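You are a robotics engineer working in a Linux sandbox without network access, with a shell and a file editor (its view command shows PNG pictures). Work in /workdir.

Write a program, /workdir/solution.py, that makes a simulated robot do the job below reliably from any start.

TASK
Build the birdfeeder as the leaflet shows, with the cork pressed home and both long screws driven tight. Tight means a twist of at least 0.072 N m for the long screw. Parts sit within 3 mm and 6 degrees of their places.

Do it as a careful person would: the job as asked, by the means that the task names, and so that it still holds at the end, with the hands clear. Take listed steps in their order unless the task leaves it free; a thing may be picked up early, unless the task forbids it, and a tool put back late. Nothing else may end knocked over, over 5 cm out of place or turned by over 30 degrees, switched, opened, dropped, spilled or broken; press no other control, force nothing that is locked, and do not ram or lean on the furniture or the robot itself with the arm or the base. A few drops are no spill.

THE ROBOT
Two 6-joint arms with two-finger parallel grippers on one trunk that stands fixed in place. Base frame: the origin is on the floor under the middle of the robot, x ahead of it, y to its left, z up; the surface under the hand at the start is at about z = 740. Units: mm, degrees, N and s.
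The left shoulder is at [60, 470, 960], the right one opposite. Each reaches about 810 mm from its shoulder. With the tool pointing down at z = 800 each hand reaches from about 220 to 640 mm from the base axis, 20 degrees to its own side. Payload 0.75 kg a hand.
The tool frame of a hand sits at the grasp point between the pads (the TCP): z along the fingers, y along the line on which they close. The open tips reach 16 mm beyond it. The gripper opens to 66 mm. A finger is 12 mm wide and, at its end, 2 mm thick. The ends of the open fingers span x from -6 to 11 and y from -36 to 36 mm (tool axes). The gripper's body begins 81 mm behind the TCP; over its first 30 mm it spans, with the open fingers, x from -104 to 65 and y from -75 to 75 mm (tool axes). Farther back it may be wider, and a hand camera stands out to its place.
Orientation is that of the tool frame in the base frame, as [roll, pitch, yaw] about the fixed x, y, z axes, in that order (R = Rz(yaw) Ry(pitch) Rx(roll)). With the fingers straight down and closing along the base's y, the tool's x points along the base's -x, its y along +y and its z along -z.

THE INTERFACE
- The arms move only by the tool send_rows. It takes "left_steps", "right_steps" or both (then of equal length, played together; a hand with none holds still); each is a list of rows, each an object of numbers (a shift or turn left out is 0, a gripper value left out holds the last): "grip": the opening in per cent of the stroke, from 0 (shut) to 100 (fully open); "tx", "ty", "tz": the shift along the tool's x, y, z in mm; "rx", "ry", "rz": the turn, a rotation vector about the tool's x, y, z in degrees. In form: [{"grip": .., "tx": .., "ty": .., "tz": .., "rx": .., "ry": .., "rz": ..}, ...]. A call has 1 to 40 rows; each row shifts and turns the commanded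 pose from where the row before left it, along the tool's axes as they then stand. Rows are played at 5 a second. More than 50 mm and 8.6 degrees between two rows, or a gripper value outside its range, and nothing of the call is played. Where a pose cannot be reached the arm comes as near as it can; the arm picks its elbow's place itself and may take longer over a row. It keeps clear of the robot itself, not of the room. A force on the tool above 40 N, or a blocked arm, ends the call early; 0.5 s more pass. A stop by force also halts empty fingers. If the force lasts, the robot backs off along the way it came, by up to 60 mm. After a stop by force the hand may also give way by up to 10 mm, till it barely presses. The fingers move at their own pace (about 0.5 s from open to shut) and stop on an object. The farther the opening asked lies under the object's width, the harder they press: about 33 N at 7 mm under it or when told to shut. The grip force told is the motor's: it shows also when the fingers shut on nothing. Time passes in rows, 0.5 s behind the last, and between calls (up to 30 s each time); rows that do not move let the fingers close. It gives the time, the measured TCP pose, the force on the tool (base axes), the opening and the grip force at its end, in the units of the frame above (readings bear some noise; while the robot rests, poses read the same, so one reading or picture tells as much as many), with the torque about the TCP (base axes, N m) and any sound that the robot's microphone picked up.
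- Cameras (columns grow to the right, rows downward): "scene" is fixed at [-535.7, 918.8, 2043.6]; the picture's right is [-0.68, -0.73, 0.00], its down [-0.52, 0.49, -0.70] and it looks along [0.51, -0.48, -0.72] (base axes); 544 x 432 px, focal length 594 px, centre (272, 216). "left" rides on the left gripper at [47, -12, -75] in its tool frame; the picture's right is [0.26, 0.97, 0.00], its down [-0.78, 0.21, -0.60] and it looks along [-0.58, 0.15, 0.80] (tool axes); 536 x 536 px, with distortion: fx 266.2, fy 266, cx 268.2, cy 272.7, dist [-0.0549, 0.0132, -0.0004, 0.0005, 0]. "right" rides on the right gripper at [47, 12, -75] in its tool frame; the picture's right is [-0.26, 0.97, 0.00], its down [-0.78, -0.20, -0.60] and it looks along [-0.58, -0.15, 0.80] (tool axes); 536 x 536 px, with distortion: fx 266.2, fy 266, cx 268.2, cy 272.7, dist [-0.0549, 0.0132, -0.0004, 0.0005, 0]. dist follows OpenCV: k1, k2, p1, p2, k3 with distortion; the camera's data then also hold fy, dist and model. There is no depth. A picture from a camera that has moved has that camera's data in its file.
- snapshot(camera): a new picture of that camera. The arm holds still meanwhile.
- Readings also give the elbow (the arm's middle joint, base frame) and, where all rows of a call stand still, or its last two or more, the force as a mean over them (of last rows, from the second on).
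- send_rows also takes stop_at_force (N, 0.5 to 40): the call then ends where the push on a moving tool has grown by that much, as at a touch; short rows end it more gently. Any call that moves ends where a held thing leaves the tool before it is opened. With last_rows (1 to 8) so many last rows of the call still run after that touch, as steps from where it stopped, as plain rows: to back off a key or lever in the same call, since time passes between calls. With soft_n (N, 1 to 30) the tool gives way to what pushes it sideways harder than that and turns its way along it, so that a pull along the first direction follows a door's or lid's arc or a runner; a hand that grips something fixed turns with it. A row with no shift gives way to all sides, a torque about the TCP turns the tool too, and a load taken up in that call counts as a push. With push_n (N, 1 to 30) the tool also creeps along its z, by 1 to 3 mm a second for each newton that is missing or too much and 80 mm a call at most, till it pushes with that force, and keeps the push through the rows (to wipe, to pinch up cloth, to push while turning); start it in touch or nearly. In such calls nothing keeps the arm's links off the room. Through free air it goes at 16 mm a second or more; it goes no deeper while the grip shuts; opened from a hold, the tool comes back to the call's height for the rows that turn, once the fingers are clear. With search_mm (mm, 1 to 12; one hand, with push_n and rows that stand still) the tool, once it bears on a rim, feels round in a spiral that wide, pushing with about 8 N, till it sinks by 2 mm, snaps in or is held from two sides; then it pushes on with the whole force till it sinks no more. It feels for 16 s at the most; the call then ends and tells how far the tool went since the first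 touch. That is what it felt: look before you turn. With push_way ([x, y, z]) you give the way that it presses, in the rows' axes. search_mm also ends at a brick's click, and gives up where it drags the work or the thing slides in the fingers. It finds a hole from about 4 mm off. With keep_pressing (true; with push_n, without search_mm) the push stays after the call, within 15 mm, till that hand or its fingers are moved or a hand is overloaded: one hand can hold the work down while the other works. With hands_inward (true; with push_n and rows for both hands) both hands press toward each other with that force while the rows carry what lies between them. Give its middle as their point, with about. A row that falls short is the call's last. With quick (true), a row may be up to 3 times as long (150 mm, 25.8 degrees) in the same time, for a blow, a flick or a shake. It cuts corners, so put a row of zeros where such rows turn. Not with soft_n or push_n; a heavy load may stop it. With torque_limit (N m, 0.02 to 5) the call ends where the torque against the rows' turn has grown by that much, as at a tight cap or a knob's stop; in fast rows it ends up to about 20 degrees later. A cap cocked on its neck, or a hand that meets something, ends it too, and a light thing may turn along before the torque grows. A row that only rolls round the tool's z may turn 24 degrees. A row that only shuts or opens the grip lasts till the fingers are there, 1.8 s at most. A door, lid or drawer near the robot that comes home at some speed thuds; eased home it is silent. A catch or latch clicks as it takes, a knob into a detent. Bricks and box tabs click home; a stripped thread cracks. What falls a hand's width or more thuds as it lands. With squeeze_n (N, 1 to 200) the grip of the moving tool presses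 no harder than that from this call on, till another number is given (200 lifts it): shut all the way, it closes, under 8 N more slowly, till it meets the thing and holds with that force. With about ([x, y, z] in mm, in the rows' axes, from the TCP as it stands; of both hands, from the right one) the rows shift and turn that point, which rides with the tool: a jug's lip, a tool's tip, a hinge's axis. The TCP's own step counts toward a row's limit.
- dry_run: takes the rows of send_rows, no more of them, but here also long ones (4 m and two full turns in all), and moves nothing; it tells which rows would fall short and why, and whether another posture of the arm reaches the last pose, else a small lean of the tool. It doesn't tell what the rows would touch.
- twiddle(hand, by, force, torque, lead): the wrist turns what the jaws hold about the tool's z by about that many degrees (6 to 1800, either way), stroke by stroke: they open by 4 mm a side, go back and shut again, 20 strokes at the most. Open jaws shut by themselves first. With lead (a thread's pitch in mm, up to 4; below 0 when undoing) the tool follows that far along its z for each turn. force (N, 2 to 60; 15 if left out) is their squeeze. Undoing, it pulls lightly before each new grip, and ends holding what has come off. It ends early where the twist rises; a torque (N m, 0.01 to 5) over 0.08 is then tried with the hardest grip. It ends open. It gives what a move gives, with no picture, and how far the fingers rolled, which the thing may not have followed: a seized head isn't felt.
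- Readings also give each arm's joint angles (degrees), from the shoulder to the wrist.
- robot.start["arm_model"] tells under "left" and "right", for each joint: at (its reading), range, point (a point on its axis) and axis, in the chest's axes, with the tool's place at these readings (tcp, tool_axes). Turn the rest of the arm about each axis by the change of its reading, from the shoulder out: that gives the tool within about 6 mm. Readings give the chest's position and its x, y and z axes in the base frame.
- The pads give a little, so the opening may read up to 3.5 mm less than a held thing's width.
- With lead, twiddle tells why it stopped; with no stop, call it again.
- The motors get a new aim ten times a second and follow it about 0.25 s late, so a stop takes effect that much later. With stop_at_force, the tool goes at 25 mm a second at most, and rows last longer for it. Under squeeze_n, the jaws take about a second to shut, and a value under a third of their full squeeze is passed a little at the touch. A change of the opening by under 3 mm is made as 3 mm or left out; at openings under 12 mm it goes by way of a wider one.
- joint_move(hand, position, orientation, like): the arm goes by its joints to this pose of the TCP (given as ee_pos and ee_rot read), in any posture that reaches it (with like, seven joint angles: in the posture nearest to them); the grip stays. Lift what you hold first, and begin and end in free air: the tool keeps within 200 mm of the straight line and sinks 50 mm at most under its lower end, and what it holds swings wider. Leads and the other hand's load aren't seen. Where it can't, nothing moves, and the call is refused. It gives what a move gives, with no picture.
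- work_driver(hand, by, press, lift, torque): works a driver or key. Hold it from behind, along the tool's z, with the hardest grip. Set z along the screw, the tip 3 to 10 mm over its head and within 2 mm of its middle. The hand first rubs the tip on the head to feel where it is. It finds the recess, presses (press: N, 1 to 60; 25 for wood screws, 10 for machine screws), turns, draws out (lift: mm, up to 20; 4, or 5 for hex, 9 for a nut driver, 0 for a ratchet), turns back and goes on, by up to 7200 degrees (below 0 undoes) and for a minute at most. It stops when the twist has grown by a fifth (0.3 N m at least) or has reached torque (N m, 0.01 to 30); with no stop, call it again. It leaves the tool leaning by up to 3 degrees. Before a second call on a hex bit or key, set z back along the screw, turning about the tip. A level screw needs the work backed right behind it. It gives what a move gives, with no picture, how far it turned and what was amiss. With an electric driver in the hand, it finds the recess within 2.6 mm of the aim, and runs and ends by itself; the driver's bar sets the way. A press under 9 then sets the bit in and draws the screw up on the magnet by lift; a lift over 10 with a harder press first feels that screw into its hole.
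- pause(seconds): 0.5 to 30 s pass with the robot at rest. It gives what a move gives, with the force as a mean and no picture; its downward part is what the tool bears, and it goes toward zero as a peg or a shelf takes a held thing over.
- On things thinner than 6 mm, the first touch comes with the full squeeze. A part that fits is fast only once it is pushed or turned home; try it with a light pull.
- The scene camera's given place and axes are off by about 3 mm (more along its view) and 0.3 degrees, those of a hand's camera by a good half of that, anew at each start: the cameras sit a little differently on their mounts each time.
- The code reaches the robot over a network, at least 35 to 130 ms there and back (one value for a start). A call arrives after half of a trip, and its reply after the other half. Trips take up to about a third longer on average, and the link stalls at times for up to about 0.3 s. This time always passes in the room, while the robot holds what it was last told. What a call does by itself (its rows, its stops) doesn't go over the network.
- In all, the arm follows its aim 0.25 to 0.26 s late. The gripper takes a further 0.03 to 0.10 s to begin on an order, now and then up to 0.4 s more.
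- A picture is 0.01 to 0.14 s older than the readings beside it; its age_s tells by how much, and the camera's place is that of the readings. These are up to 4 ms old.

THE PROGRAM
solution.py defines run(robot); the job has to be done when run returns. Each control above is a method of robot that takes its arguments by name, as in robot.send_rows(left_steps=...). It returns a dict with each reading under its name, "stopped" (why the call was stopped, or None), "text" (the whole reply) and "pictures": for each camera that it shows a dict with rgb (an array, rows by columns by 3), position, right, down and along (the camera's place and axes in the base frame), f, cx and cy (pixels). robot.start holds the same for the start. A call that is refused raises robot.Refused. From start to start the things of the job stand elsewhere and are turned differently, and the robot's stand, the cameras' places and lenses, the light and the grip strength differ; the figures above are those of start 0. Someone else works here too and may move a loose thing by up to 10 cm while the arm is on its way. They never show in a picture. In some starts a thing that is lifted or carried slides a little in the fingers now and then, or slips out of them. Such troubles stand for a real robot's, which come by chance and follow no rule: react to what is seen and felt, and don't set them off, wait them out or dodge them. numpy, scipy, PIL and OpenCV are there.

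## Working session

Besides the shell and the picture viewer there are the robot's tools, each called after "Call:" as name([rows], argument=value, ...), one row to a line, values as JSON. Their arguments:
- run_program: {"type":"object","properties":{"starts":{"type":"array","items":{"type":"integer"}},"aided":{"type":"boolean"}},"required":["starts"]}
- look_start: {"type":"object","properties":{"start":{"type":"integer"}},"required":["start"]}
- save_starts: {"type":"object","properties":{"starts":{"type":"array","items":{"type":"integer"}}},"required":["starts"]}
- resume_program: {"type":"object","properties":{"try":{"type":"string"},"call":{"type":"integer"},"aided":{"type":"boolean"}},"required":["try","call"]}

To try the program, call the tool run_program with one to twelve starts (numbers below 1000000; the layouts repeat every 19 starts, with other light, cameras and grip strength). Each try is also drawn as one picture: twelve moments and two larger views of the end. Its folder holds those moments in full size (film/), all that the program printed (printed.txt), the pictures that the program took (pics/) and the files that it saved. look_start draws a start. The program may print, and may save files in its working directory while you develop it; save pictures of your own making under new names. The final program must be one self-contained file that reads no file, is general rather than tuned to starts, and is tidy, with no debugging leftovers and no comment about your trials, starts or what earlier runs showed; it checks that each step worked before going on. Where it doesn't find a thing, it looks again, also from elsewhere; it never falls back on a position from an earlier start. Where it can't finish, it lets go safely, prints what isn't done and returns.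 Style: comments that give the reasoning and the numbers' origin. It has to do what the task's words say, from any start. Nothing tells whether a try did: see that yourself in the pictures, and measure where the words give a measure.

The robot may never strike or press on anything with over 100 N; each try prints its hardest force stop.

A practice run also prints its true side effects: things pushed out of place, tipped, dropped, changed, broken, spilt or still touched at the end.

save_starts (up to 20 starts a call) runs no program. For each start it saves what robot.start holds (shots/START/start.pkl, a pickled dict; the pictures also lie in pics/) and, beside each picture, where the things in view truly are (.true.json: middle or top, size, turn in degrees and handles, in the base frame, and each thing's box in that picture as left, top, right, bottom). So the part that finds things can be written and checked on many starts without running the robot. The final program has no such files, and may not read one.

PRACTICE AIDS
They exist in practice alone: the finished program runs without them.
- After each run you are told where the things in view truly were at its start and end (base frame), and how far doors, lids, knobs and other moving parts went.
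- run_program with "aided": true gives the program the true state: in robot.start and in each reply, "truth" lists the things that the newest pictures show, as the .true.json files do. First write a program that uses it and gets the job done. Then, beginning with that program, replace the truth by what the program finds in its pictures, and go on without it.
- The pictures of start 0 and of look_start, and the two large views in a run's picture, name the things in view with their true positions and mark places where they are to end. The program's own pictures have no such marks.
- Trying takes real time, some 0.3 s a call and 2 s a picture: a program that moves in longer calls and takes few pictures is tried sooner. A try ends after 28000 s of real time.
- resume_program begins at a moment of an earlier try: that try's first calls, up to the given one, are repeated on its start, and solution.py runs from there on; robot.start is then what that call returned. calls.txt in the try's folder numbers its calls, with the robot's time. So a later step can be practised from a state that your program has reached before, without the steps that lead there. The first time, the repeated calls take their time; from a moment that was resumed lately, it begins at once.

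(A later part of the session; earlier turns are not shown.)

```bash
cd /workdir && wc -l src/*.py && cat tmp/cfg.json && cat src/m_job.py
```

```text
   109 src/a_geom.py
   145 src/b_shape.py
   144 src/c_parts.py
   257 src/d_arm.py
   231 src/e_view.py
   167 src/f_hand.py
    83 src/g_space.py
   161 src/h_bench.py
   127 src/i_find.py
   228 src/j_survey.py
   287 src/k_plan.py
   394 src/l_moves.py
   430 src/m_job.py
  2763 total
{"troubles":8}


# ----------------------------------------------------------------------------
# The job.
# ----------------------------------------------------------------------------
# The base is where neither arm reaches all of it, so it is drawn near, with its ridge across the
# robot's front: there the left arm reaches both gables' seats and the right arm the roof's.
SITE = np.array([338.0, 30.0])
TIGHT = 0.072            # N m, as the task asks
WRIST_FRICTION = 0.13    # N m; the most that the wrist's twist reads with nothing to resist it
FOOTPRINT = Shape([box(-110, 110, -107.3, 107.3, 0, 28, False)], step=8)


class Job(Handling):
    def __init__(self, robot):
        super().__init__(robot)
        self.fast = []        # the cork once it is home, and the screws once they are tight

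    def loose(self):
        return [t for t in self.bench.things if t.parent is None and t.kind in SEATS]

    def seats(self, kind, feeder=None):
        feeder = self.feeder(kind) if feeder is None else feeder
        taken = [t.seat for t in self.bench.of(kind) if t.seat is not None]
        free = [seat for seat in SEATS[kind] if all(np.linalg.norm((seat - other)[:3, 3]) > 10 for other in taken)]
        # A screw slides the last part of its way by itself: lower down, the fingers would meet the hanger.
        short = 58 if kind is SCREW else 0
        return [Goal(feeder @ seat @ likeness, kind.entry, seat, likeness, short) for seat in free for likeness in likenesses(kind)]

    def spots(self, thing, way=()):
        """Free places on the table, off the base's way, from which a hand can later take the thing to its seat."""
        kind, at = thing.kind, thing.pose()[:2, 3]
        if kind in (PANE, SCREW, DRIVER):
            return []  # they do not stand by themselves
        seats, onward = self.seats(kind, way[-1] if way else None), []
        for hand, grasp in itertools.product(self.bench.hands, grasps(kind)):
            cost = grasp.cost + min(strain(hand, shifted(seat.T @ grasp.T, (seat.entry + HOVER) * EZ)) for seat in seats)
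            if cost < 8 and not grasp.rough:
                onward.append((cost, hand, grasp))
        onward = sorted(onward, key=lambda option: option[0])[:40]
        solids = self.bench.solids([thing]) + [(FOOTPRINT, T) for T in way]
        grid = [np.array([x, y]) for x in range(265, 581, 35) for y in range(-440, 521, 40)]
        goals = []
        for xy, yaw in itertools.product(grid, range(0, kind.symmetry, 45)):
            T = flat(*xy, TABLE, yaw) @ kind.rests[0]
            if all(gap(thing.shape, T, *solid, 25) >= 25 for solid in solids):
                later = min((cost + strain(hand, T @ grasp.T) for cost, hand, grasp in onward), default=0)
                goals.append(Goal(T, 0, cost=later + np.linalg.norm(xy - at) / 200 + (max(310 - xy[0], 0) / 40) ** 2))
        goals.sort(key=lambda goal: goal.cost)
        return [Goal(goal.T @ likeness, 0, cost=goal.cost) for goal in goals[:120] for likeness in likenesses(kind)]

    def recover(self):
        """After trouble: notes what has left the fingers, and draws the hands back from what they touch."""
        for hand in self.bench.hands:
            thing = hand.held
            if thing and not hand.grasp.holds(hand.width):
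                thing.pass_to(None, spread(10, 10))
                thing.lost, hand.held = True, None
            if self.bench.space(hand, postures=[]).room(hand.q, hand.width, hand.load()) < 10:
                hand.go(shifted(hand.pose(), 30 * EZ) if hand.held else hand.standoff(hand.pose(), 40), touch=True)

    def persist(self, what, done, step, tries=8):
        """Repeats a step, which goes on from however things then stand, till done() holds."""
        for _ in range(tries):
            if done():
                return
            checkpoint(self, what)  # DEV
            try:
                for thing in self.bench.things:
                    if thing.lost:
                        self.survey.find_again(thing)
                if not done():
                    step()
            except Trouble as trouble:
                print(f'{what}: {trouble}')
                note('TROUBLE', what, trouble)  # DEV
                self.recover()
        if not done():
            raise Trouble(f'gave up on {what}')

    def move(self, thing, goals, limit=60.0):
        """Takes the thing, if it is not held yet, to one of the goals; False if no grasp serves for any."""
        chosen = plan(self.bench, thing, goals, limit) if goals else None
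        if chosen:
            hand, grasp, goal = chosen
            if hand.held is None:
                self.take(hand, thing, grasp)
            if hand.held is thing:
                (self.set_down if goal.seat is None else self.seat)(hand, goal)
        return bool(chosen)

    def unseat(self, kind, limit):
        """The roof or the hanger counts as not fitted if it has slid off its seat by that much; tells whether it has."""
        part, = self.bench.of(kind)
        if part.seat is not None and misfit(part.shape, part.T, part.seat).max() > limit:
            part.seat = None
        return part.seat is None

    def fit(self, kind):
        """Seats one more part of the kind. One that only an awkward grasp takes there goes by way of the
        table, and so does one that fails again and again; but a pane goes no more easily into its rack."""
        waiting = [t for t in self.bench.of(kind) if t.seat is None]
        thing = min(waiting, key=lambda t: -t.pose()[0, 3])
        limits, failures = iter([15]), itertools.count(1)

        def step():
            held = thing.parent in self.bench.hands
            if kind is SCREW and len(waiting) == 2 and self.unseat(HANGER, 4.0):
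                self.clear_hands()
                self.fit_all(HANGER)
            elif held and kind is not PANE and next(failures) % (3 if kind is SCREW else 2) == 0:
                self.put_away(thing.parent)
            elif not (self.move(thing, self.seats(kind), next(limits, 60)) or self.move(thing, self.spots(thing))
                      or self.rake(thing) or self.move(thing, self.seats(kind))):
                thing.lost = thing.parent is None
                raise Trouble('it is out of reach')

        self.persist(f'the {kind.name}', lambda: thing.seat is not None, step, 10)

    def fit_all(self, kind):
        while any(thing.seat is None for thing in self.bench.of(kind)):
            self.fit(kind)

    def ways(self):
        """Ways for the base to a site, as (cost, poses, loose things in the way); the cheapest is returned."""
        start, loose = self.base.pose(), self.loose()
        fixed = self.bench.solids(loose + [self.base])
        margins = [min(6, gap(FOOTPRINT, start, *solid) - 1) for solid in fixed]
        nearest = wrap(-90 - yaw_of(start), 180)
        options = []
        for dx, dy, turned, bend, (begin, end) in itertools.product(
                (-10, 0, 10, 25), range(-50, 31, 10), [nearest] + [nearest - math.copysign(180, nearest)] * (abs(nearest) > 50),
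                ((0, 0), (0, -40), (0, 40), (-50, 0)), ((0, 1), (0, 0.5), (0.5, 1))[:3 if abs(nearest) > 15 else 1]):
            cost = (dx / 12) ** 2 + (dy / 20) ** 2 + abs(turned) / 60 + np.abs(bend).sum() / 80 + 0.3 * (end - begin < 1)
            options.append((cost, SITE + (dx, dy), turned, np.array(bend), begin, end))
        best = (math.inf, None, None)
        for cost, site, turned, bend, begin, end in sorted(options, key=lambda option: option[0]):
            if cost >= best[0]:
                break
            way = [flat(*start[:2, 3] + t * (site - start[:2, 3]) + 4 * t * (1 - t) * bend, TABLE,
                        yaw_of(start) + turned * np.clip((t - begin) / (end - begin), 0, 1)) for t in np.linspace(0, 1, 15)[1:]]
            onward = [shifted(way[-1], -by * EY) for by in (60, 120, 180)]
            if all(gap(FOOTPRINT, T, *solid, 6) >= margin for T in way[::-1] + onward for solid, margin in zip(fixed, margins)):
                # What would be left between the base and the robot's stand is in the way, too.
                blocking = [t for t in loose if any(gap(FOOTPRINT, T, t.shape, t.pose(), 12) < 12
                                                    for T in way + [shifted(way[-1], -30 * EX)])]
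                cost += sum(1 if t.kind is WEDGE else 4 for t in blocking)
                if cost < best[0]:
                    best = (cost, way, blocking)
        if best[1] is None:
            raise Trouble('there is no free way for the base')
        note('way', best[0], best[1][-1][:2, 3], [t.kind.name for t in best[2]])  # DEV
        return best[1:]

    def drag(self, way):
        """Takes the base by a wall and slides it as far along the way as one grasp allows."""
        options = []
        for hand in self.bench.hands:
            planner = Planner(self.bench, hand, self.base)
            for grasp in grasps(BASE):
                strains = [strain(hand, T @ grasp.T) for T in [self.base.pose()] + way]
                joints = [hand.joints_for(T @ grasp.T) for T in [self.base.pose()] + way]
                count = next((k for k, q in enumerate(joints) if q is None or k and np.abs(q - joints[k - 1]).max() > 40), len(joints)) - 1
                if count > 0:
                    # Pulled off its line of travel, the base twists in the fingers.
                    lever = np.cross(unit(way[-1][:3, 3] - self.base.pose()[:3, 3]), self.base.pose()[:3, :3] @ grasp.T[:3, 3])[2]
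                    cost = grasp.cost + max(strains[:count + 1]) + (lever / 50) ** 2 + (len(way) - count) + 8 * (count < len(way))
                    options.append((cost, planner, grasp, count))
        best, least = None, math.inf
        for cost, planner, grasp, count in sorted(options, key=lambda option: option[0]):
            if cost < least:
                last = way[count - 1] @ grasp.T
                cost += planner.taking(grasp) + planner.crowding(
                    planner.after, [(T @ grasp.T, grasp.opening, ()) for T in way[count - 1::-3]]
                    + [(planner.hand.standoff(last, grasp.depth + 10), grasp.opening, ())])
            if cost < least:
                best, least = (planner.hand, grasp, count), cost
        if best is None:
            raise Trouble('the base is out of reach')
        hand, grasp, count = best
        note('drag', hand.name, least, grasp.T[:3, 3], count)  # DEV
        self.bench.make_way(hand, [hand.joints_for(T @ grasp.T) for T in way[count - 1::-3]])
        if self.reach_for(hand, self.base, grasp):
            self.close_on(hand, self.base, grasp)
            hand.held = None
            try:
                path = [hand.joints_for(T @ inv(self.base.T), 1.0) for T in way[:count]]
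                hand.follow([q for q in path if q is not None], STEADY, touch=True)
            finally:
                hand.held = self.base
                self.let_go(hand, None, spread(1, 1))
                T = self.base.pose()
                self.base.put(None, flat(*T[:2, 3], TABLE, yaw_of(T)), lying(BASE, 4, 3))
            self.base.lost = not self.look([hand], self.base)
            note('dragged', self.base.T[:3, 3], yaw_of(self.base.T))  # DEV

    def base_near(self):
        T = self.base.pose()
        dx, dy = T[:2, 3] - SITE
        return not self.base.lost and -18 < dx < 32 and -58 < dy < 38 and abs(wrap(yaw_of(T) + 90, 180)) < 7

    def bring_base(self):
        def step():
            way, blocking = self.ways()
            blocking = [hand.held for hand in self.bench.hands if hand.held] + sorted(blocking, key=lambda t: t.kind is not WEDGE)
            if not blocking:
                self.drag(way)
            elif not (blocking[0].kind is WEDGE and self.move(blocking[0], self.seats(WEDGE), 9)):
                if not self.move(blocking[0], self.spots(blocking[0], way), 25):
                    if not (self.rake(blocking[0]) or self.move(blocking[0], self.spots(blocking[0], way))):
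                        raise Trouble(f'the {blocking[0].kind.name} is in the way and out of reach')

        self.persist('the base', self.base_near, step, 14)

    def touch(self, thing, touches, shove=np.zeros(3)):
        """Brings the fingers' ends to the best of some poses at the thing, from which they can also go on
        by the shove. Returns that hand and pose, or None if the thing was not where it was thought."""
        options = [(touch.cost + max(strain(hand, shifted(thing.pose() @ touch.T, by)) for by in (shove, 20 * EZ)), hand, touch)
                   for hand in self.bench.hands if hand.held is None for touch in touches]
        planners, best, least = {hand: Planner(self.bench, hand, thing) for hand in self.bench.hands}, None, 60.0
        for cost, hand, touch in sorted(options, key=lambda option: option[0]):
            if cost < least:
                poses = [shifted(thing.pose() @ touch.T, share * shove) for share in (0.33, 0.67, 1)]
                cost += planners[hand].taking(touch) + planners[hand].crowding(planners[hand].after, [(T, touch.opening, ()) for T in poses])
            if cost < least:
                best, least = (hand, touch), cost
        if best is None:
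            raise Trouble(f'the {thing.kind.name} is out of reach')
        note('touch', best[0].name, least, tw(inv(DOWN_T) @ best[1].T)[3:])  # DEV
        self.bench.make_way(best[0], [best[0].joints_for(shifted(thing.pose() @ best[1].T, shove))])
        return best if self.reach_for(best[0], thing, best[1]) else None

    def push(self, thing, touches, way, distance, slack):
        """Pushes a thing over the table by the distance; the fingers start `slack` mm short of it."""
        hand, touch = self.touch(thing, touches, (distance + slack) * way) or (None, None)
        if hand:
            start = thing.pose()
            try:
                hand.go(shifted(start @ touch.T, (distance + slack) * way), STEADY / 2, touch=True)
            finally:
                gone = max((hand.pose() - start @ touch.T)[:3, 3] @ way - slack, 0)
                thing.put(None, shifted(start, gone * way), lying(thing.kind, 4, 3))
            hand.go(hand.standoff(hand.pose(), 75))
            thing.lost = not self.look([hand], thing)
            note('pushed', thing.T[:3, 3], yaw_of(thing.T))  # DEV

    def rake(self, thing):
        """Close to the stand no hand fits round the wedge. The shut fingers, leaning away from the stand by
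        their own taper, reach its near slope and draw it out as far as there is room. False if that is no help."""
        if thing.kind is not WEDGE or thing.parent is not None or thing.pose()[0, 3] > 240:
            return False
        near, solids = -math.copysign(1, thing.pose()[0, 1]), self.bench.solids([thing])
        way = -near * thing.pose()[:3, 1]
        room = next((by for by in range(0, 55, 3) if any(gap(thing.shape, shifted(thing.pose(), by * way), *solid, 1) < 1
                                                         for solid in solids)), 55) - 4
        touches = [Grasp((0, near * (y + 5.5), 31.8 - 0.955 * y), 90 + 90 * s, pitch, -s * near * roll, 0, 0, 45,
                         cost=(12 - y) / 2, round_=True)
                   for y in (5, 7, 9, 12) for s in SIGNS for pitch in range(-30, 31, 10) for roll in (16, 20, 24)]
        if room > 10:
            self.push(thing, touches, way, room, 4)
        return room > 10

    def press(self, hand, force):
        """Presses straight down; tells whether something snapped. The robot's own pressing ends at 30 N. For
        more, the hand is sent 60 mm down, which the force stop cuts short at some 50 N."""
        way = hand.firm_way()
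        if force <= 30:
            reply = hand.send([{}] * 12, push_n=force, push_way=way.tolist())
        else:
            reply = hand.send(shifts([force / 8 * way] * 8))
        note('press', force, reply['stopped'], reply[hand.name + '_force'])  # DEV
        hand.withdraw(-35 * way)
        return 'snap' in (reply.get('heard') or '')

    def press_cork(self):
        """The cork snaps as it goes home, and the loose roof may slide under the push."""
        (cork,), (roof,) = self.bench.of(CORK), self.bench.of(ROOF)
        touches = [Grasp((0, 0, 26 + 5 * abs(math.sin(pitch * DEG))), yaw, pitch, 0, 14, 14, 12, cost=(pitch / 12) ** 2)
                   for yaw in range(0, 360, 30) for pitch in range(-30, 31, 10)]
        forces = iter((30, 50, 60, 70, 70, 70))

        def step():
            self.fit_all(ROOF)
            hand, touch = self.touch(cork, touches) or (None, None)
            if hand:
                force = next(forces)
                snapped = self.press(hand, force)
                hand.go(hand.standoff(hand.pose(), 30), width=OPENING)
                self.belief.loosen(roof.block, lying(ROOF, 2, 1))
                self.belief.loosen(cork.block, spread((0.5, 0.5, 2), (2, 2, 0.1)))
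                self.review(roof, self.base, cork)
                # Home, the cap's underside lies on the ridge; vision then has it within a millimetre.
                proud = (cork.T - inv(roof.seat) @ cork.seat)[2, 3]
                note('pressed', snapped, proud, tw(inv(roof.seat) @ roof.T))  # DEV
                if snapped or force > 50 and proud < 1:
                    self.fast.append(cork)
                self.unseat(ROOF, 1.8)

        self.persist('pressing the cork', lambda: cork in self.fast, step, 5)
        self.fit_all(ROOF)

    def heads(self, screw, shove=np.zeros(3)):
        """The driver's poses on the screw's head."""
        head = flat(*apply(screw.pose(), (0, 0, SCREW_LENGTH)) + shove)
        return [Goal(head @ flat(0, 0, 0, yaw), 0, np.eye(4), flat(0, 0, 0, yaw), kept=True) for yaw in range(0, 360, 30)]

    def short_of_reach(self, limit):
        """How far the feeder has to go to the right for the right arm to stand the driver on both screws
        within that limit of strain."""
        hand, grasp = self.bench.right, grasps(DRIVER)[0]
        for by in range(0, 300, 5):
            hovers = [[shifted(goal.T @ grasp.T, HOVER * EZ) for goal in self.heads(screw, -by * EY)] for screw in self.bench.of(SCREW)]
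            if all(min(strain(hand, T) for T in poses) < limit for poses in hovers):
                return by
        raise Trouble('the driver cannot reach the screws')

    def push_feeder(self):
        """Both open fingers push low on the end wall, which keeps the feeder straight."""
        def step():
            end = math.copysign(1, self.base.pose()[1, 0])
            touches = [Grasp((end * 119, 0, 14), 90 + 90 * end * s, s * pitch, 0, OPENING, OPENING, 20, cost=-2)
                       for s in SIGNS for pitch in (35, 45, 55)]
            self.push(self.base, touches, -end * self.base.pose()[:3, 0], self.short_of_reach(0.2), 7)

        self.persist('pushing the feeder', lambda: not self.base.lost and self.short_of_reach(0.9) == 0, step, 4)

    def run_driver(self, approach, screw):
        """The driver runs while its bit is pressed on, and sinks by 1.8 mm a call, till its clutch slips with
        a click. The wrist then bears the screw's twist; tells whether that is enough, and the screw is down.
        A screw that leans, or stands beside its pilot hole, only spins: its head is then led round the hole's axis."""
        hand, depths, stirs, twisted = approach.hand, [-math.inf], 0, False
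        way = hand.firm_way(hand.held.T[:3, 3])
        try:
            while stirs < 4:
                path = np.zeros((11, 3))
                if len(depths) > 1 and depths[-1] < depths[-2] + 0.7 and not twisted:
                    centre = np.clip((self.base.pose() @ screw.seat - hand.held.pose())[:3, 3], -3, 3) * (1, 1, 0) * (stirs == 0)
                    path = [np.zeros(3), centre] + [centre + turn(EZ, 25 * k) @ EX * 2.8 for k in range(15)] + [centre] * 2
                    stirs += 1
                reply = hand.send(shifts(np.diff(path, axis=0) @ hand.pose()[:3, :3]), push_n=8, push_way=way.tolist())
                depths.append(FLOOR + SCREW_LENGTH - (hand.held.pose() - self.base.pose())[2, 3])
                note('drive', stirs, reply['stopped'], reply[hand.name + '_wrist_torque'], reply[hand.name + '_force'], depths[-1], tw(inv(approach.place()) @ hand.held.pose()))  # DEV
                if reply['stopped'] or approach.miss() > 8:
                    return False
                confirmed = twisted or 'click' in (reply.get('heard') or '')
                twisted = reply[hand.name + '_wrist_torque'][2] > TIGHT + WRIST_FRICTION and depths[-1] > THREAD / 2
                if twisted and confirmed:
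                    return True
            return False
        finally:
            hand.withdraw(-35 * way)

    def drive(self, screw):
        (driver,), (roof,), (hanger,) = (self.bench.of(kind) for kind in (DRIVER, ROOF, HANGER))

        def head():
            return flat(*apply(screw.pose(), (0, 0, SCREW_LENGTH)))

        def step():
            chosen = plan(self.bench, driver, self.heads(screw), 60)
            if chosen is None:
                raise Trouble('the driver cannot reach')
            hand, grasp, goal = chosen
            if hand.held is None:
                self.take(hand, driver, grasp)
            if hand.held is driver:
                approach = Approach(self, hand, goal, head, [self.base, roof, hanger, screw])
                approach.align(5, 1.2)
                approach.observe()
                approach.align(4, 1.0)
                approach.go(-3)
                if self.run_driver(approach, screw):
                    self.fast.append(screw)
                else:
                    self.stand(screw, screw.seat, 2.5)
                    self.review(screw, hanger, roof)

        self.persist('driving a screw', lambda: screw in self.fast, step, 10)

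    def put_away(self, hand):
        """What the hand holds goes back where it came from, or onto a free place of the table."""
        thing = hand.held
        if thing:
            step = functools.partial(self.put_back, hand) if thing.home else lambda: self.move(thing, self.spots(thing))
            self.persist(f'putting the {thing.kind.name} away', lambda: hand.held is None, step, 4)

    def drive_screws(self):
        self.push_feeder()
        for screw in self.bench.of(SCREW):
            self.belief.loosen(screw.block, spread((0.1, 0.1, 0.5), (0.3, 0.3, 0.1)))
            self.review(screw, *self.bench.of(HANGER), *self.bench.of(ROOF))
            note('head', tw(inv(screw.seat) @ screw.T), sds(self.belief.doubt(self.base, screw)))  # DEV
        for screw in sorted(self.bench.of(SCREW), key=lambda screw: screw.pose()[1, 3]):
            self.drive(screw)
        self.put_away(self.bench.right)

    def take_stock(self):
        self.survey.take_stock()
        self.base = self.survey.base

    def clear_hands(self):
        for hand in self.bench.hands:
            try:
                self.put_away(hand)
                self.bench.park(hand)
            except Trouble as trouble:
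                print(f'Not clear: {trouble}')

    def run(self):
        steps = [('finding the kit', self.take_stock), ('placing the base', self.bring_base)]
        for kind in SEATS:
            steps.append((f'fitting the {kind.name}', functools.partial(self.fit_all, kind)))
            if kind is CORK:
                steps.append(('pressing the cork', self.press_cork))
        steps.append(('driving the screws', self.drive_screws))
        steps = steps[getattr(self, 'stage', 0):]  # DEV
        try:
            while steps:
                steps[0][1]()
                steps.pop(0)
                self.stage = getattr(self, 'stage', 0) + 1  # DEV
        except Trouble as trouble:
            print(f'Stopped: {trouble}. Not done: ' + ', '.join(name for name, _ in steps) + '.')
        self.clear_hands()
        if not steps:
            print('The birdfeeder is built.')


def run(robot):
    Job(robot).run()
```

```bash
cd /workdir && cat src/l_moves.py
```

```text
# ----------------------------------------------------------------------------
# Setting a held part in.
# ----------------------------------------------------------------------------
def offset(T, wanted):
    """How a pose lies against the wanted one: the shift in the room's axes, and the turn in degrees."""
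    return T[:3, 3] - wanted[:3, 3], to_twist(T @ inv(wanted))[3:] / DEG


def misfit(shape, T, wanted):
    """The largest shift of the shape's lowest corners, along each of the wanted pose's axes."""
    foot = shape.corners[shape.corners[:, 2] < shape.corners[:, 2].min() + 7]
    return np.abs(apply(inv(wanted) @ T, foot) - foot).max(0)


class Approach:
    """A held thing over its seat, which is given in the pose that frame() tells; the supports are the
    things that this pose rests on. Where it can, the other hand comes to watch from the side."""

    def __init__(self, handling, hand, goal, frame, supports):
        self.handling, self.hand, self.thing, self.goal = handling, hand, hand.held, goal
        self.frame, self.supports = frame, supports
        bench, watcher = handling.bench, handling.bench.other(hand)
        hovers = (self.tool(self.over(goal.entry + share * HOVER)) for share in (1, 0.8, 0.6))
        hover, lowest = next((T for T in hovers if hand.joints_for(T, 1.0) is not None), None), self.tool(self.over(goal.short))
        postures = [None if T is None else hand.joints_for(T, 1.0)
                    for T in (hover, lowest, hand.standoff(lowest, hand.grasp.depth + 45))]
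        bench.make_way(hand, postures)
        bench.travel(hand, postures[0])
        T = self.over(goal.entry + 3)
        nearest = min(supports[1:] or supports, key=lambda support: np.linalg.norm((support.pose() - T)[:3, 3]))
        points = watch_points(bench, watcher, self.thing, T, nearest, [q for q in postures if q is not None])
        self.eyes = [hand, watcher] if bench.visit(watcher, [q for _, q in points[:8]]) else [hand]
        if self.thing.kind is SCREW:
            self.eyes.reverse()  # its own hand's camera looks along the way that it swings
        self.observe()

    def place(self, move=np.eye(4)):
        return self.frame() @ self.goal.seat @ move @ self.goal.likeness

    def over(self, height, aside=(0, 0)):
        return self.place(pose((*aside, height)))

    def tool(self, T):
        return T @ inv(self.thing.T)

    def height(self):
        return (self.thing.pose() - self.place())[2, 3]

    def miss(self, aside=(0, 0)):
        """How far the thing's tip, or the worse of its screw holes, is off its line."""
        points = [(s * GABLE_X * (self.thing.kind in (ROOF, HANGER)), 0, 0) for s in SIGNS]
        return np.linalg.norm((apply(self.thing.pose(), points) - apply(self.over(0, aside), points))[:, :2], axis=1).max()

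    def observe(self):
        if self.thing.kind is SCREW:
            # A newton on its tip turns it between the pads.
            self.thing.belief.loosen(self.thing.block, self.hand.play_of(spread((0.3, 0.1, 0.3), (0.7, 4, 0.7))))
        seen = self.handling.look(self.eyes, *self.supports, self.thing)
        note('  off', tw(inv(self.place()) @ self.thing.pose()), 'sd', sds(self.thing.belief.doubt(self.supports[0], self.thing)))  # DEV
        if not seen:
            raise Trouble(f'the {self.thing.kind.name} does not show in the hand')

    def go(self, height, aside=(0, 0), speed=SLOW, touch=True):
        self.hand.go(self.tool(self.over(height, aside)), speed, touch=touch)
        note('  go', height, tw(inv(self.over(height)) @ self.thing.pose()))  # DEV

    def align(self, height, tolerance, aside=(0, 0)):
        """Up to three moves through free air, each of which also improves the hand's trim."""
        for _ in range(3):
            if abs(self.height() - height) < 2.5 and self.miss(aside) < tolerance:
                return
            self.go(height, aside, touch=False)

    def touched(self):
        """After a touch the base may have slid a little."""
        if self.supports[0].kind is BASE:
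            self.thing.belief.loosen(self.supports[0].block, lying(BASE, 1.2, 0.6) * (1, 1, 0, 0, 0, 1))
        self.observe()

    def rise(self, height, speed=SLOW):
        """Straight up from where it is, so that nothing is dragged along."""
        if self.height() < height - 2:
            self.hand.go(shifted(self.hand.pose(), (height - self.height()) * EZ), speed, touch=True)

    def lift_out(self):
        self.rise(self.goal.entry + 8, STEADY / 2)

    def splay(self):
        """The gables' outward lean in all, in degrees; a pane's end that has missed its groove makes 3.5 or more."""
        return -sum(to_twist(inv(t.seat) @ t.T)[4] for t in self.supports if t.kind is GABLE) / DEG

    def stroke(self, sign):
        return [self.tool(self.place(move)) for move in stroke(self.thing.kind, sign)]

    def slide_in(self):
        """Either end may go first: the one that is easier on the arm, and the other after a failure."""
        hand, thing = self.hand, self.thing
        strains = {sign: max(strain(hand, T) for T in self.stroke(sign)) for sign in SIGNS}
        signs = sorted(SIGNS, key=strains.get)
        signs = [sign for sign in signs if strains[sign] < 10] or signs[:1]
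        for attempt in range(4):
            sign = signs[attempt % len(signs)]
            hand.go(self.stroke(sign)[0], STEADY / 2)
            self.observe()
            self.handling.settle(hand, lambda: self.stroke(sign)[0], 1.8, 2)
            hand.trace(self.stroke(sign)[1:])
            self.touched()
            note('  splay', self.splay())  # DEV
            if misfit(thing.shape, thing.pose(), self.over(min(self.height(), 0)))[2] < STROKES[thing.kind][1] and self.splay() < 2:
                return
            self.lift_out()
        raise Trouble(f'the {thing.kind.name} does not go in')

    def lay_on(self):
        """Nothing guides roof and hanger along the ridge, and sliding them would tilt the gables. They are
        set down and lifted again till their holes are within the screws' play, 1.5 mm, of their line."""
        self.go(5, touch=False)
        self.observe()
        for attempt in range(8):
            tolerance = 1.4 + 0.1 * attempt
            self.align(4, tolerance)
            self.go(-2)
            if self.miss() < tolerance:
                self.touched()
                if self.miss() < tolerance + 0.2 and self.height() < 2.5:
                    return
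        raise Trouble(f'the {self.thing.kind.name} does not lie true')

    def poise(self, rim, tolerance, aside):
        """Brings the tip over a rim, higher than the arm scatters, and measures it there. aside() is its line."""
        self.rise(rim + 4.5)
        self.align(rim + 4.5, 2.5 * tolerance, aside())
        self.observe()
        self.align(rim + 4.5, tolerance, aside())

    def dips(self, rim, aside):
        """Lowers the tip only 6 mm past the rim, since pressed on it the arm springs aside; tells whether it went in."""
        self.go(rim - 6, aside)
        return self.height() < rim - 3.6

    def peck(self, rim, tolerance=1.2):
        """Lowers a shaft into a hole. Where it stops, it is measured again, and later aimed a millimetre off, all round."""
        for attempt in range(9):
            aside = (attempt > 2) * np.array([math.cos(2.4 * attempt), math.sin(2.4 * attempt)])
            self.poise(rim, tolerance, lambda: aside)
            if self.dips(rim, aside):
                return
        raise Trouble(f'the {self.thing.kind.name} does not go in')

    def hole(self, kind):
        """How far the screw's hole in the roof or the hanger is off the seat."""
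        part, = (support for support in self.supports if support.kind is kind)
        holes = apply(inv(self.frame() @ self.goal.seat) @ part.pose(), [(s * GABLE_X, 0, 0) for s in SIGNS])
        return min(holes[:, :2], key=np.linalg.norm)

    def thread(self):
        """Hanger and roof lie loose, and their holes a little apart. The tip is aimed between the two, but within
        the hanger's. If it then stands on the roof, it draws the hanger along to the roof's hole."""
        def between():
            apart = self.hole(ROOF) - self.hole(HANGER)
            return self.hole(HANGER) + apart / max(2, np.linalg.norm(apart) / 0.6)

        rim = self.goal.entry
        for attempt in range(10):
            stray = 0.7 * (attempt > 3) * np.array([math.cos(2.4 * attempt), math.sin(2.4 * attempt)])
            self.poise(rim, 1.1, lambda: between() + stray)
            note('  holes', self.hole(HANGER), self.hole(ROOF))  # DEV
            if self.dips(rim, between() + stray):
                return
            # Vision tells the tip's height only to 2 mm, which is as much as the hanger's foot is thick.
            if self.height() < rim + 1:
                self.go(self.height() + 0.3, self.hole(ROOF) + 0.5 * unit(self.hole(ROOF) - self.hole(HANGER)))
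                if self.dips(rim, self.hole(ROOF)):
                    return
        raise Trouble('the screw does not go in')

    def sink(self):
        """The rest of the way down a groove or hole, in steps that keep a jam's force under 25 N."""
        for height in np.linspace(self.height(), self.goal.short, 2 + int((self.height() - self.goal.short) / 25))[1:]:
            self.go(height, speed=STEADY / 2)
            if self.height() > height + 6:
                raise Trouble(f'the {self.thing.kind.name} sticks')

    def lower(self):
        """If it fails, the thing is drawn straight out again, so that no later move drags the work along."""
        kind, entry = self.thing.kind, self.goal.entry
        try:
            if self.supports[0].kind is not BASE:
                self.peck(entry)
                self.goal.likeness = np.eye(4)
            elif kind in STROKES:
                self.slide_in()
            elif kind is CORK:
                self.peck(entry, 2.0)
            elif kind is SCREW:
                self.thread()
                # Under hanger and roof comes the gable's rim, which stands true on the base.
                self.frame = self.supports[0].pose
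                self.peck(GABLE_HEIGHT)
            else:
                self.lay_on()
            if entry > 10:
                self.sink()
        except Trouble:
            self.lift_out()
            raise


# ----------------------------------------------------------------------------
# Handling: taking a thing, carrying it and letting go, each step checked by eye.
# ----------------------------------------------------------------------------
class Handling:
    def __init__(self, robot):
        self.bench = Bench(robot)
        self.survey = Survey(self.bench)
        self.belief, self.base = self.bench.belief, None

    def upset(self, thing):
        """The covariance of what may have befallen a thing unnoticed: a slide in the fingers, a tilt in its
        seat, a nudge on the table."""
        if thing.parent in self.bench.hands:
            return thing.parent.play_of(spread((3, 0.3, 3), (1.5, 5, 1.5)))
        if thing.kind is SCREW and thing.parent is self.base:
            return np.diag(np.square(spread((0.3, 0.3, 6), (0.4, 0.4, 0.1))))
        if thing.kind is SCREW:
            return None  # the block is fixed and holds it straight
        if thing.seat is None:
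            return np.diag(np.square(lying(thing.kind, 6, 4) if thing.parent is None else spread(2.5, 2)))
        if thing.kind in (GABLE, ROOF, HANGER):
            return np.diag(np.square(spread(0.3, (0.3, 3, 0.3)) if thing.kind is GABLE else lying(thing.kind, 3, 2)))
        return None

    def look(self, eyes, *things):
        """A picture from each of these hands. What a thing rests in is measured before it; tells whether the
        last thing was seen."""
        views = [self.bench.snap(hand) for hand in eyes]
        order = [carrier for thing in things for carrier in reversed(thing.carriers()) if isinstance(carrier, Thing)]
        thing = things[-1]
        seen = {thing: self.bench.measure(views, thing, self.upset(thing)) for thing in dict.fromkeys(order)}[thing]
        if seen and (thing.parent is None or thing.kind is PERCH and thing.seat is None) and self.bench.slide(views, thing):
            return self.bench.measure(views, thing, self.upset(thing))
        return seen

    def review(self, thing, anchor, *others):
        """Looks at a thing from where an empty hand sees it best against the anchor; tells whether it shows."""
        hands = [hand for hand in self.bench.hands if hand.held is None]
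        points = {hand: watch_points(self.bench, hand, thing, thing.pose(), anchor)[:8] for hand in hands}
        for hand in sorted(hands, key=lambda hand: points[hand][0][0] if points[hand] else math.inf):
            if self.bench.visit(hand, [q for _, q in points[hand]]) and self.look([hand], anchor, *others, thing):
                return True
        return False

    def settle(self, hand, target, tolerance, tries=3):
        """Small moves till the fingers' ends are within the tolerance of where target() has them.
        Tells how far off they were at the last check."""
        for _ in range(tries):
            error = apply(hand.pose(), TIP) - apply(target(), TIP)
            note('  settle', error)  # DEV
            if np.linalg.norm(error / tolerance) < 1:
                break
            hand.go(target(), SLOW)
        return np.linalg.norm(error)

    def reach_for(self, hand, thing, grasp):
        """Brings the open fingers round the thing. False if it was not where the plan had it."""
        planned = thing.pose() @ grasp.T

        def target():
            return thing.pose() @ grasp.T

        def still_there():
            if not self.look([hand], thing):
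                thing.lost = True
            shift, turned = offset(target(), planned)
            return not thing.lost and np.linalg.norm(shift) < 14 and np.linalg.norm(turned) < 9

        postures = [hand.joints_for(T) for T in (hand.standoff(planned, grasp.depth + LOOK), planned)]
        self.bench.make_way(hand, postures)
        self.bench.travel(hand, postures[0], OPENING)
        if not still_there():
            return False
        hand.go(hand.standoff(target(), grasp.depth), width=grasp.opening)
        if not still_there():
            return False
        self.settle(hand, lambda: hand.standoff(target(), grasp.depth), (3, 3, 5))
        hand.go(target(), STEADY / 2)
        if self.settle(hand, target, (2.5, 2.5, 1.2 if thing.kind in (WEDGE, PERCH, CORK, HANGER) else 2.5)) > 4.5:
            # The fingers stand on something, or the robot holds them off its stand; either way it has cut the aim short.
            hand.aim, thing.lost = None, True
            hand.shyness += 0.8 * (planned[0, 3] < 215)
            raise Trouble(f'the fingers do not get to the {thing.kind.name}')
        return True

    def close_on(self, hand, thing, grasp):
        """The pads centre the thing and turn its faces to theirs."""
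        if thing.kind is PERCH and grasp.contact[2] > TIP[2] - 2.5:
            # The lower finger is all but on the table. Nearly shut, it lets the hand come down past the perch's axis.
            hand.open_to(13.5)
            hand.go(thing.pose() @ grasp.T @ pose(3.5 * EZ), SLOW, touch=True)
        width = hand.open_to(0)
        note('grip', thing.kind.name, width, tw(inv(grasp.T) @ inv(thing.pose()) @ hand.pose()))  # DEV
        if not grasp.holds(width):
            hand.open_to(grasp.opening)
            thing.lost = True
            raise Trouble(f'the grasp missed the {thing.kind.name}')
        contact = grasp.T @ pose(grasp.contact)
        if thing.parent and thing.parent.kind not in (BASE, ROOF):
            thing.home = thing.parent, thing.T
        thing.pass_to(hand, scatter_about(contact, spread((0.4, 3, 0.4), (3, 0.7, 4)) * (1 + 2 * grasp.rough)))
        squared, firm = adjoint(inv(contact)), spread((30, 0.2, 30), (2, 30, 0.4)) * (1 + 5 * grasp.rough)
        self.belief.learn(hand, thing, inv(grasp.T), squared.T @ np.diag(firm ** -2.0) @ squared)
        hand.held, hand.grasp, thing.seat = thing, grasp, None

    def take(self, hand, thing, grasp):
        if self.reach_for(hand, thing, grasp):
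            self.close_on(hand, thing, grasp)
            hand.go(shifted(hand.pose(), lift_of(thing)), STEADY / 2, touch=True)
            if thing.kind is not SCREW:
                self.look([hand], thing)

    def let_go(self, hand, parent, deviations):
        """The aim is first taken back to where the hand is, or it would spring forward as it opens."""
        thing, grasp = hand.held, hand.grasp
        hand.play([hand.aim_for(hand.q)])
        thing.pass_to(parent, deviations)
        hand.held = None
        hand.open_to(min(grasp.opening, grasp.size + 10))
        start = hand.pose()
        backs = [hand.standoff(start, grasp.depth + more) for more in (10, 25, 45)]
        hand.go(next((back for back in reversed(backs) if back is not None), None))
        hand.open_to(OPENING)

    def set_down(self, hand, goal):
        """Puts the held thing on the table."""
        thing = hand.held
        postures = [hand.joints_for(shifted(goal.T, height * EZ) @ inv(thing.T)) for height in (HOVER, 0)]
        self.bench.make_way(hand, postures)
        self.bench.travel(hand, postures[0])
        self.look([hand], thing)
        hand.go(shifted(goal.T, -1.5 * EZ) @ inv(thing.T), STEADY / 2, touch=True)
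        self.let_go(hand, None, spread(1, 1))
        T = thing.pose()
        thing.put(None, flat(*T[:2, 3], TABLE, yaw_of(T)) @ thing.kind.rests[0], lying(thing.kind, 3, 3))
        thing.lost = not self.look([hand], thing)

    def put_back(self, hand):
        """Stands the held thing in the rack or block that it came from. If it has turned between the pads, it may
        be out of reach upright; it then enters with some of that lean, which the hole takes out of it."""
        thing, (holder, T) = hand.held, hand.held.home
        entry, turned = 2 * holder.shape.half[2] - T[2, 3], to_twist(hand.grasp.T @ thing.T) * (0, 0, 0, 1, 1, 0)
        over = shifted(holder.pose() @ T, (entry + 0.6 * HOVER) * EZ)
        lean = next((from_twist(share * turned) for share in (0, 0.3, 0.6)
                     if hand.joints_for(over @ from_twist(share * turned) @ inv(thing.T), 1.5) is not None), from_twist(turned))
        Approach(self, hand, Goal(holder.pose() @ T, entry, T, lean), holder.pose, [holder]).lower()
        self.let_go(hand, holder, spread(0.6, 0.5))

    def anchors(self, kind):
        """The seated parts that a part of that kind rests on or passes through."""
        kinds = {PANE: [GABLE], ROOF: [GABLE], CORK: [ROOF], HANGER: [ROOF], SCREW: [ROOF, HANGER]}.get(kind, [])
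        return [thing for thing in self.bench.things if thing.kind in kinds and thing.seat is not None]

    def feeder(self, kind):
        """The base's pose as it counts for that kind. Roof and hanger lie loose and a little off: the cork
        goes with the roof, hanger and screws midway between all the holes that have to line up."""
        frames = [a.pose() @ inv(a.seat) for a in self.anchors(kind) if a.kind is not GABLE]
        frames += [self.base.pose()] * (kind is not CORK or not frames)
        ends = np.mean([apply(T, [(s * GABLE_X, 0, RIDGE) for s in SIGNS]) for T in frames], 0)
        return flat(*ends.mean(0)[:2], self.base.pose()[2, 3], heading(ends[1] - ends[0]))

    def stand(self, screw, T, sunk):
        """A screw's holes leave it a millimetre of play at the head. It has sunk by up to twice `sunk` mm."""
        screw.put(self.base, shifted(T, -sunk * EZ), spread((0.3, 0.3, 1.2 * sunk), (0.4, 0.4, 0.1)))

    def seat(self, hand, goal):
        """Sets the held part in, lets go, and looks whether it sits. The cork stands proud till it is
        pressed, and a screw till it is driven."""
        thing, kind = hand.held, hand.held.kind
        approach = Approach(self, hand, goal, lambda: self.feeder(kind), [self.base] + self.anchors(kind))
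        approach.lower()
        wanted = inv(self.base.pose()) @ approach.place()
        self.let_go(hand, approach.supports[-1] if kind is CORK else self.base, spread(0.6, 0.5))
        if kind is SCREW:
            self.stand(thing, wanted, 1.0)
        elif kind in STROKES:
            thing.put(self.base, wanted, spread((0.4, 0.4, 0.3), 0.3))
        seen = self.look(approach.eyes, *approach.supports, thing) or self.review(thing, approach.supports[-1], *approach.supports)
        miss = misfit(thing.shape, thing.pose(), approach.place())
        note('seated?', thing.kind.name, miss, tw(inv(self.base.pose() @ goal.seat @ goal.likeness) @ thing.pose()))  # DEV
        if not seen:
            thing.lost = True
        elif (miss < {CORK: (3, 3, 11), SCREW: (3, 3, 18)}.get(kind, 2.5)).all() and (kind is not PANE or approach.splay() < 2.5):
            thing.seat = goal.seat @ goal.likeness
```

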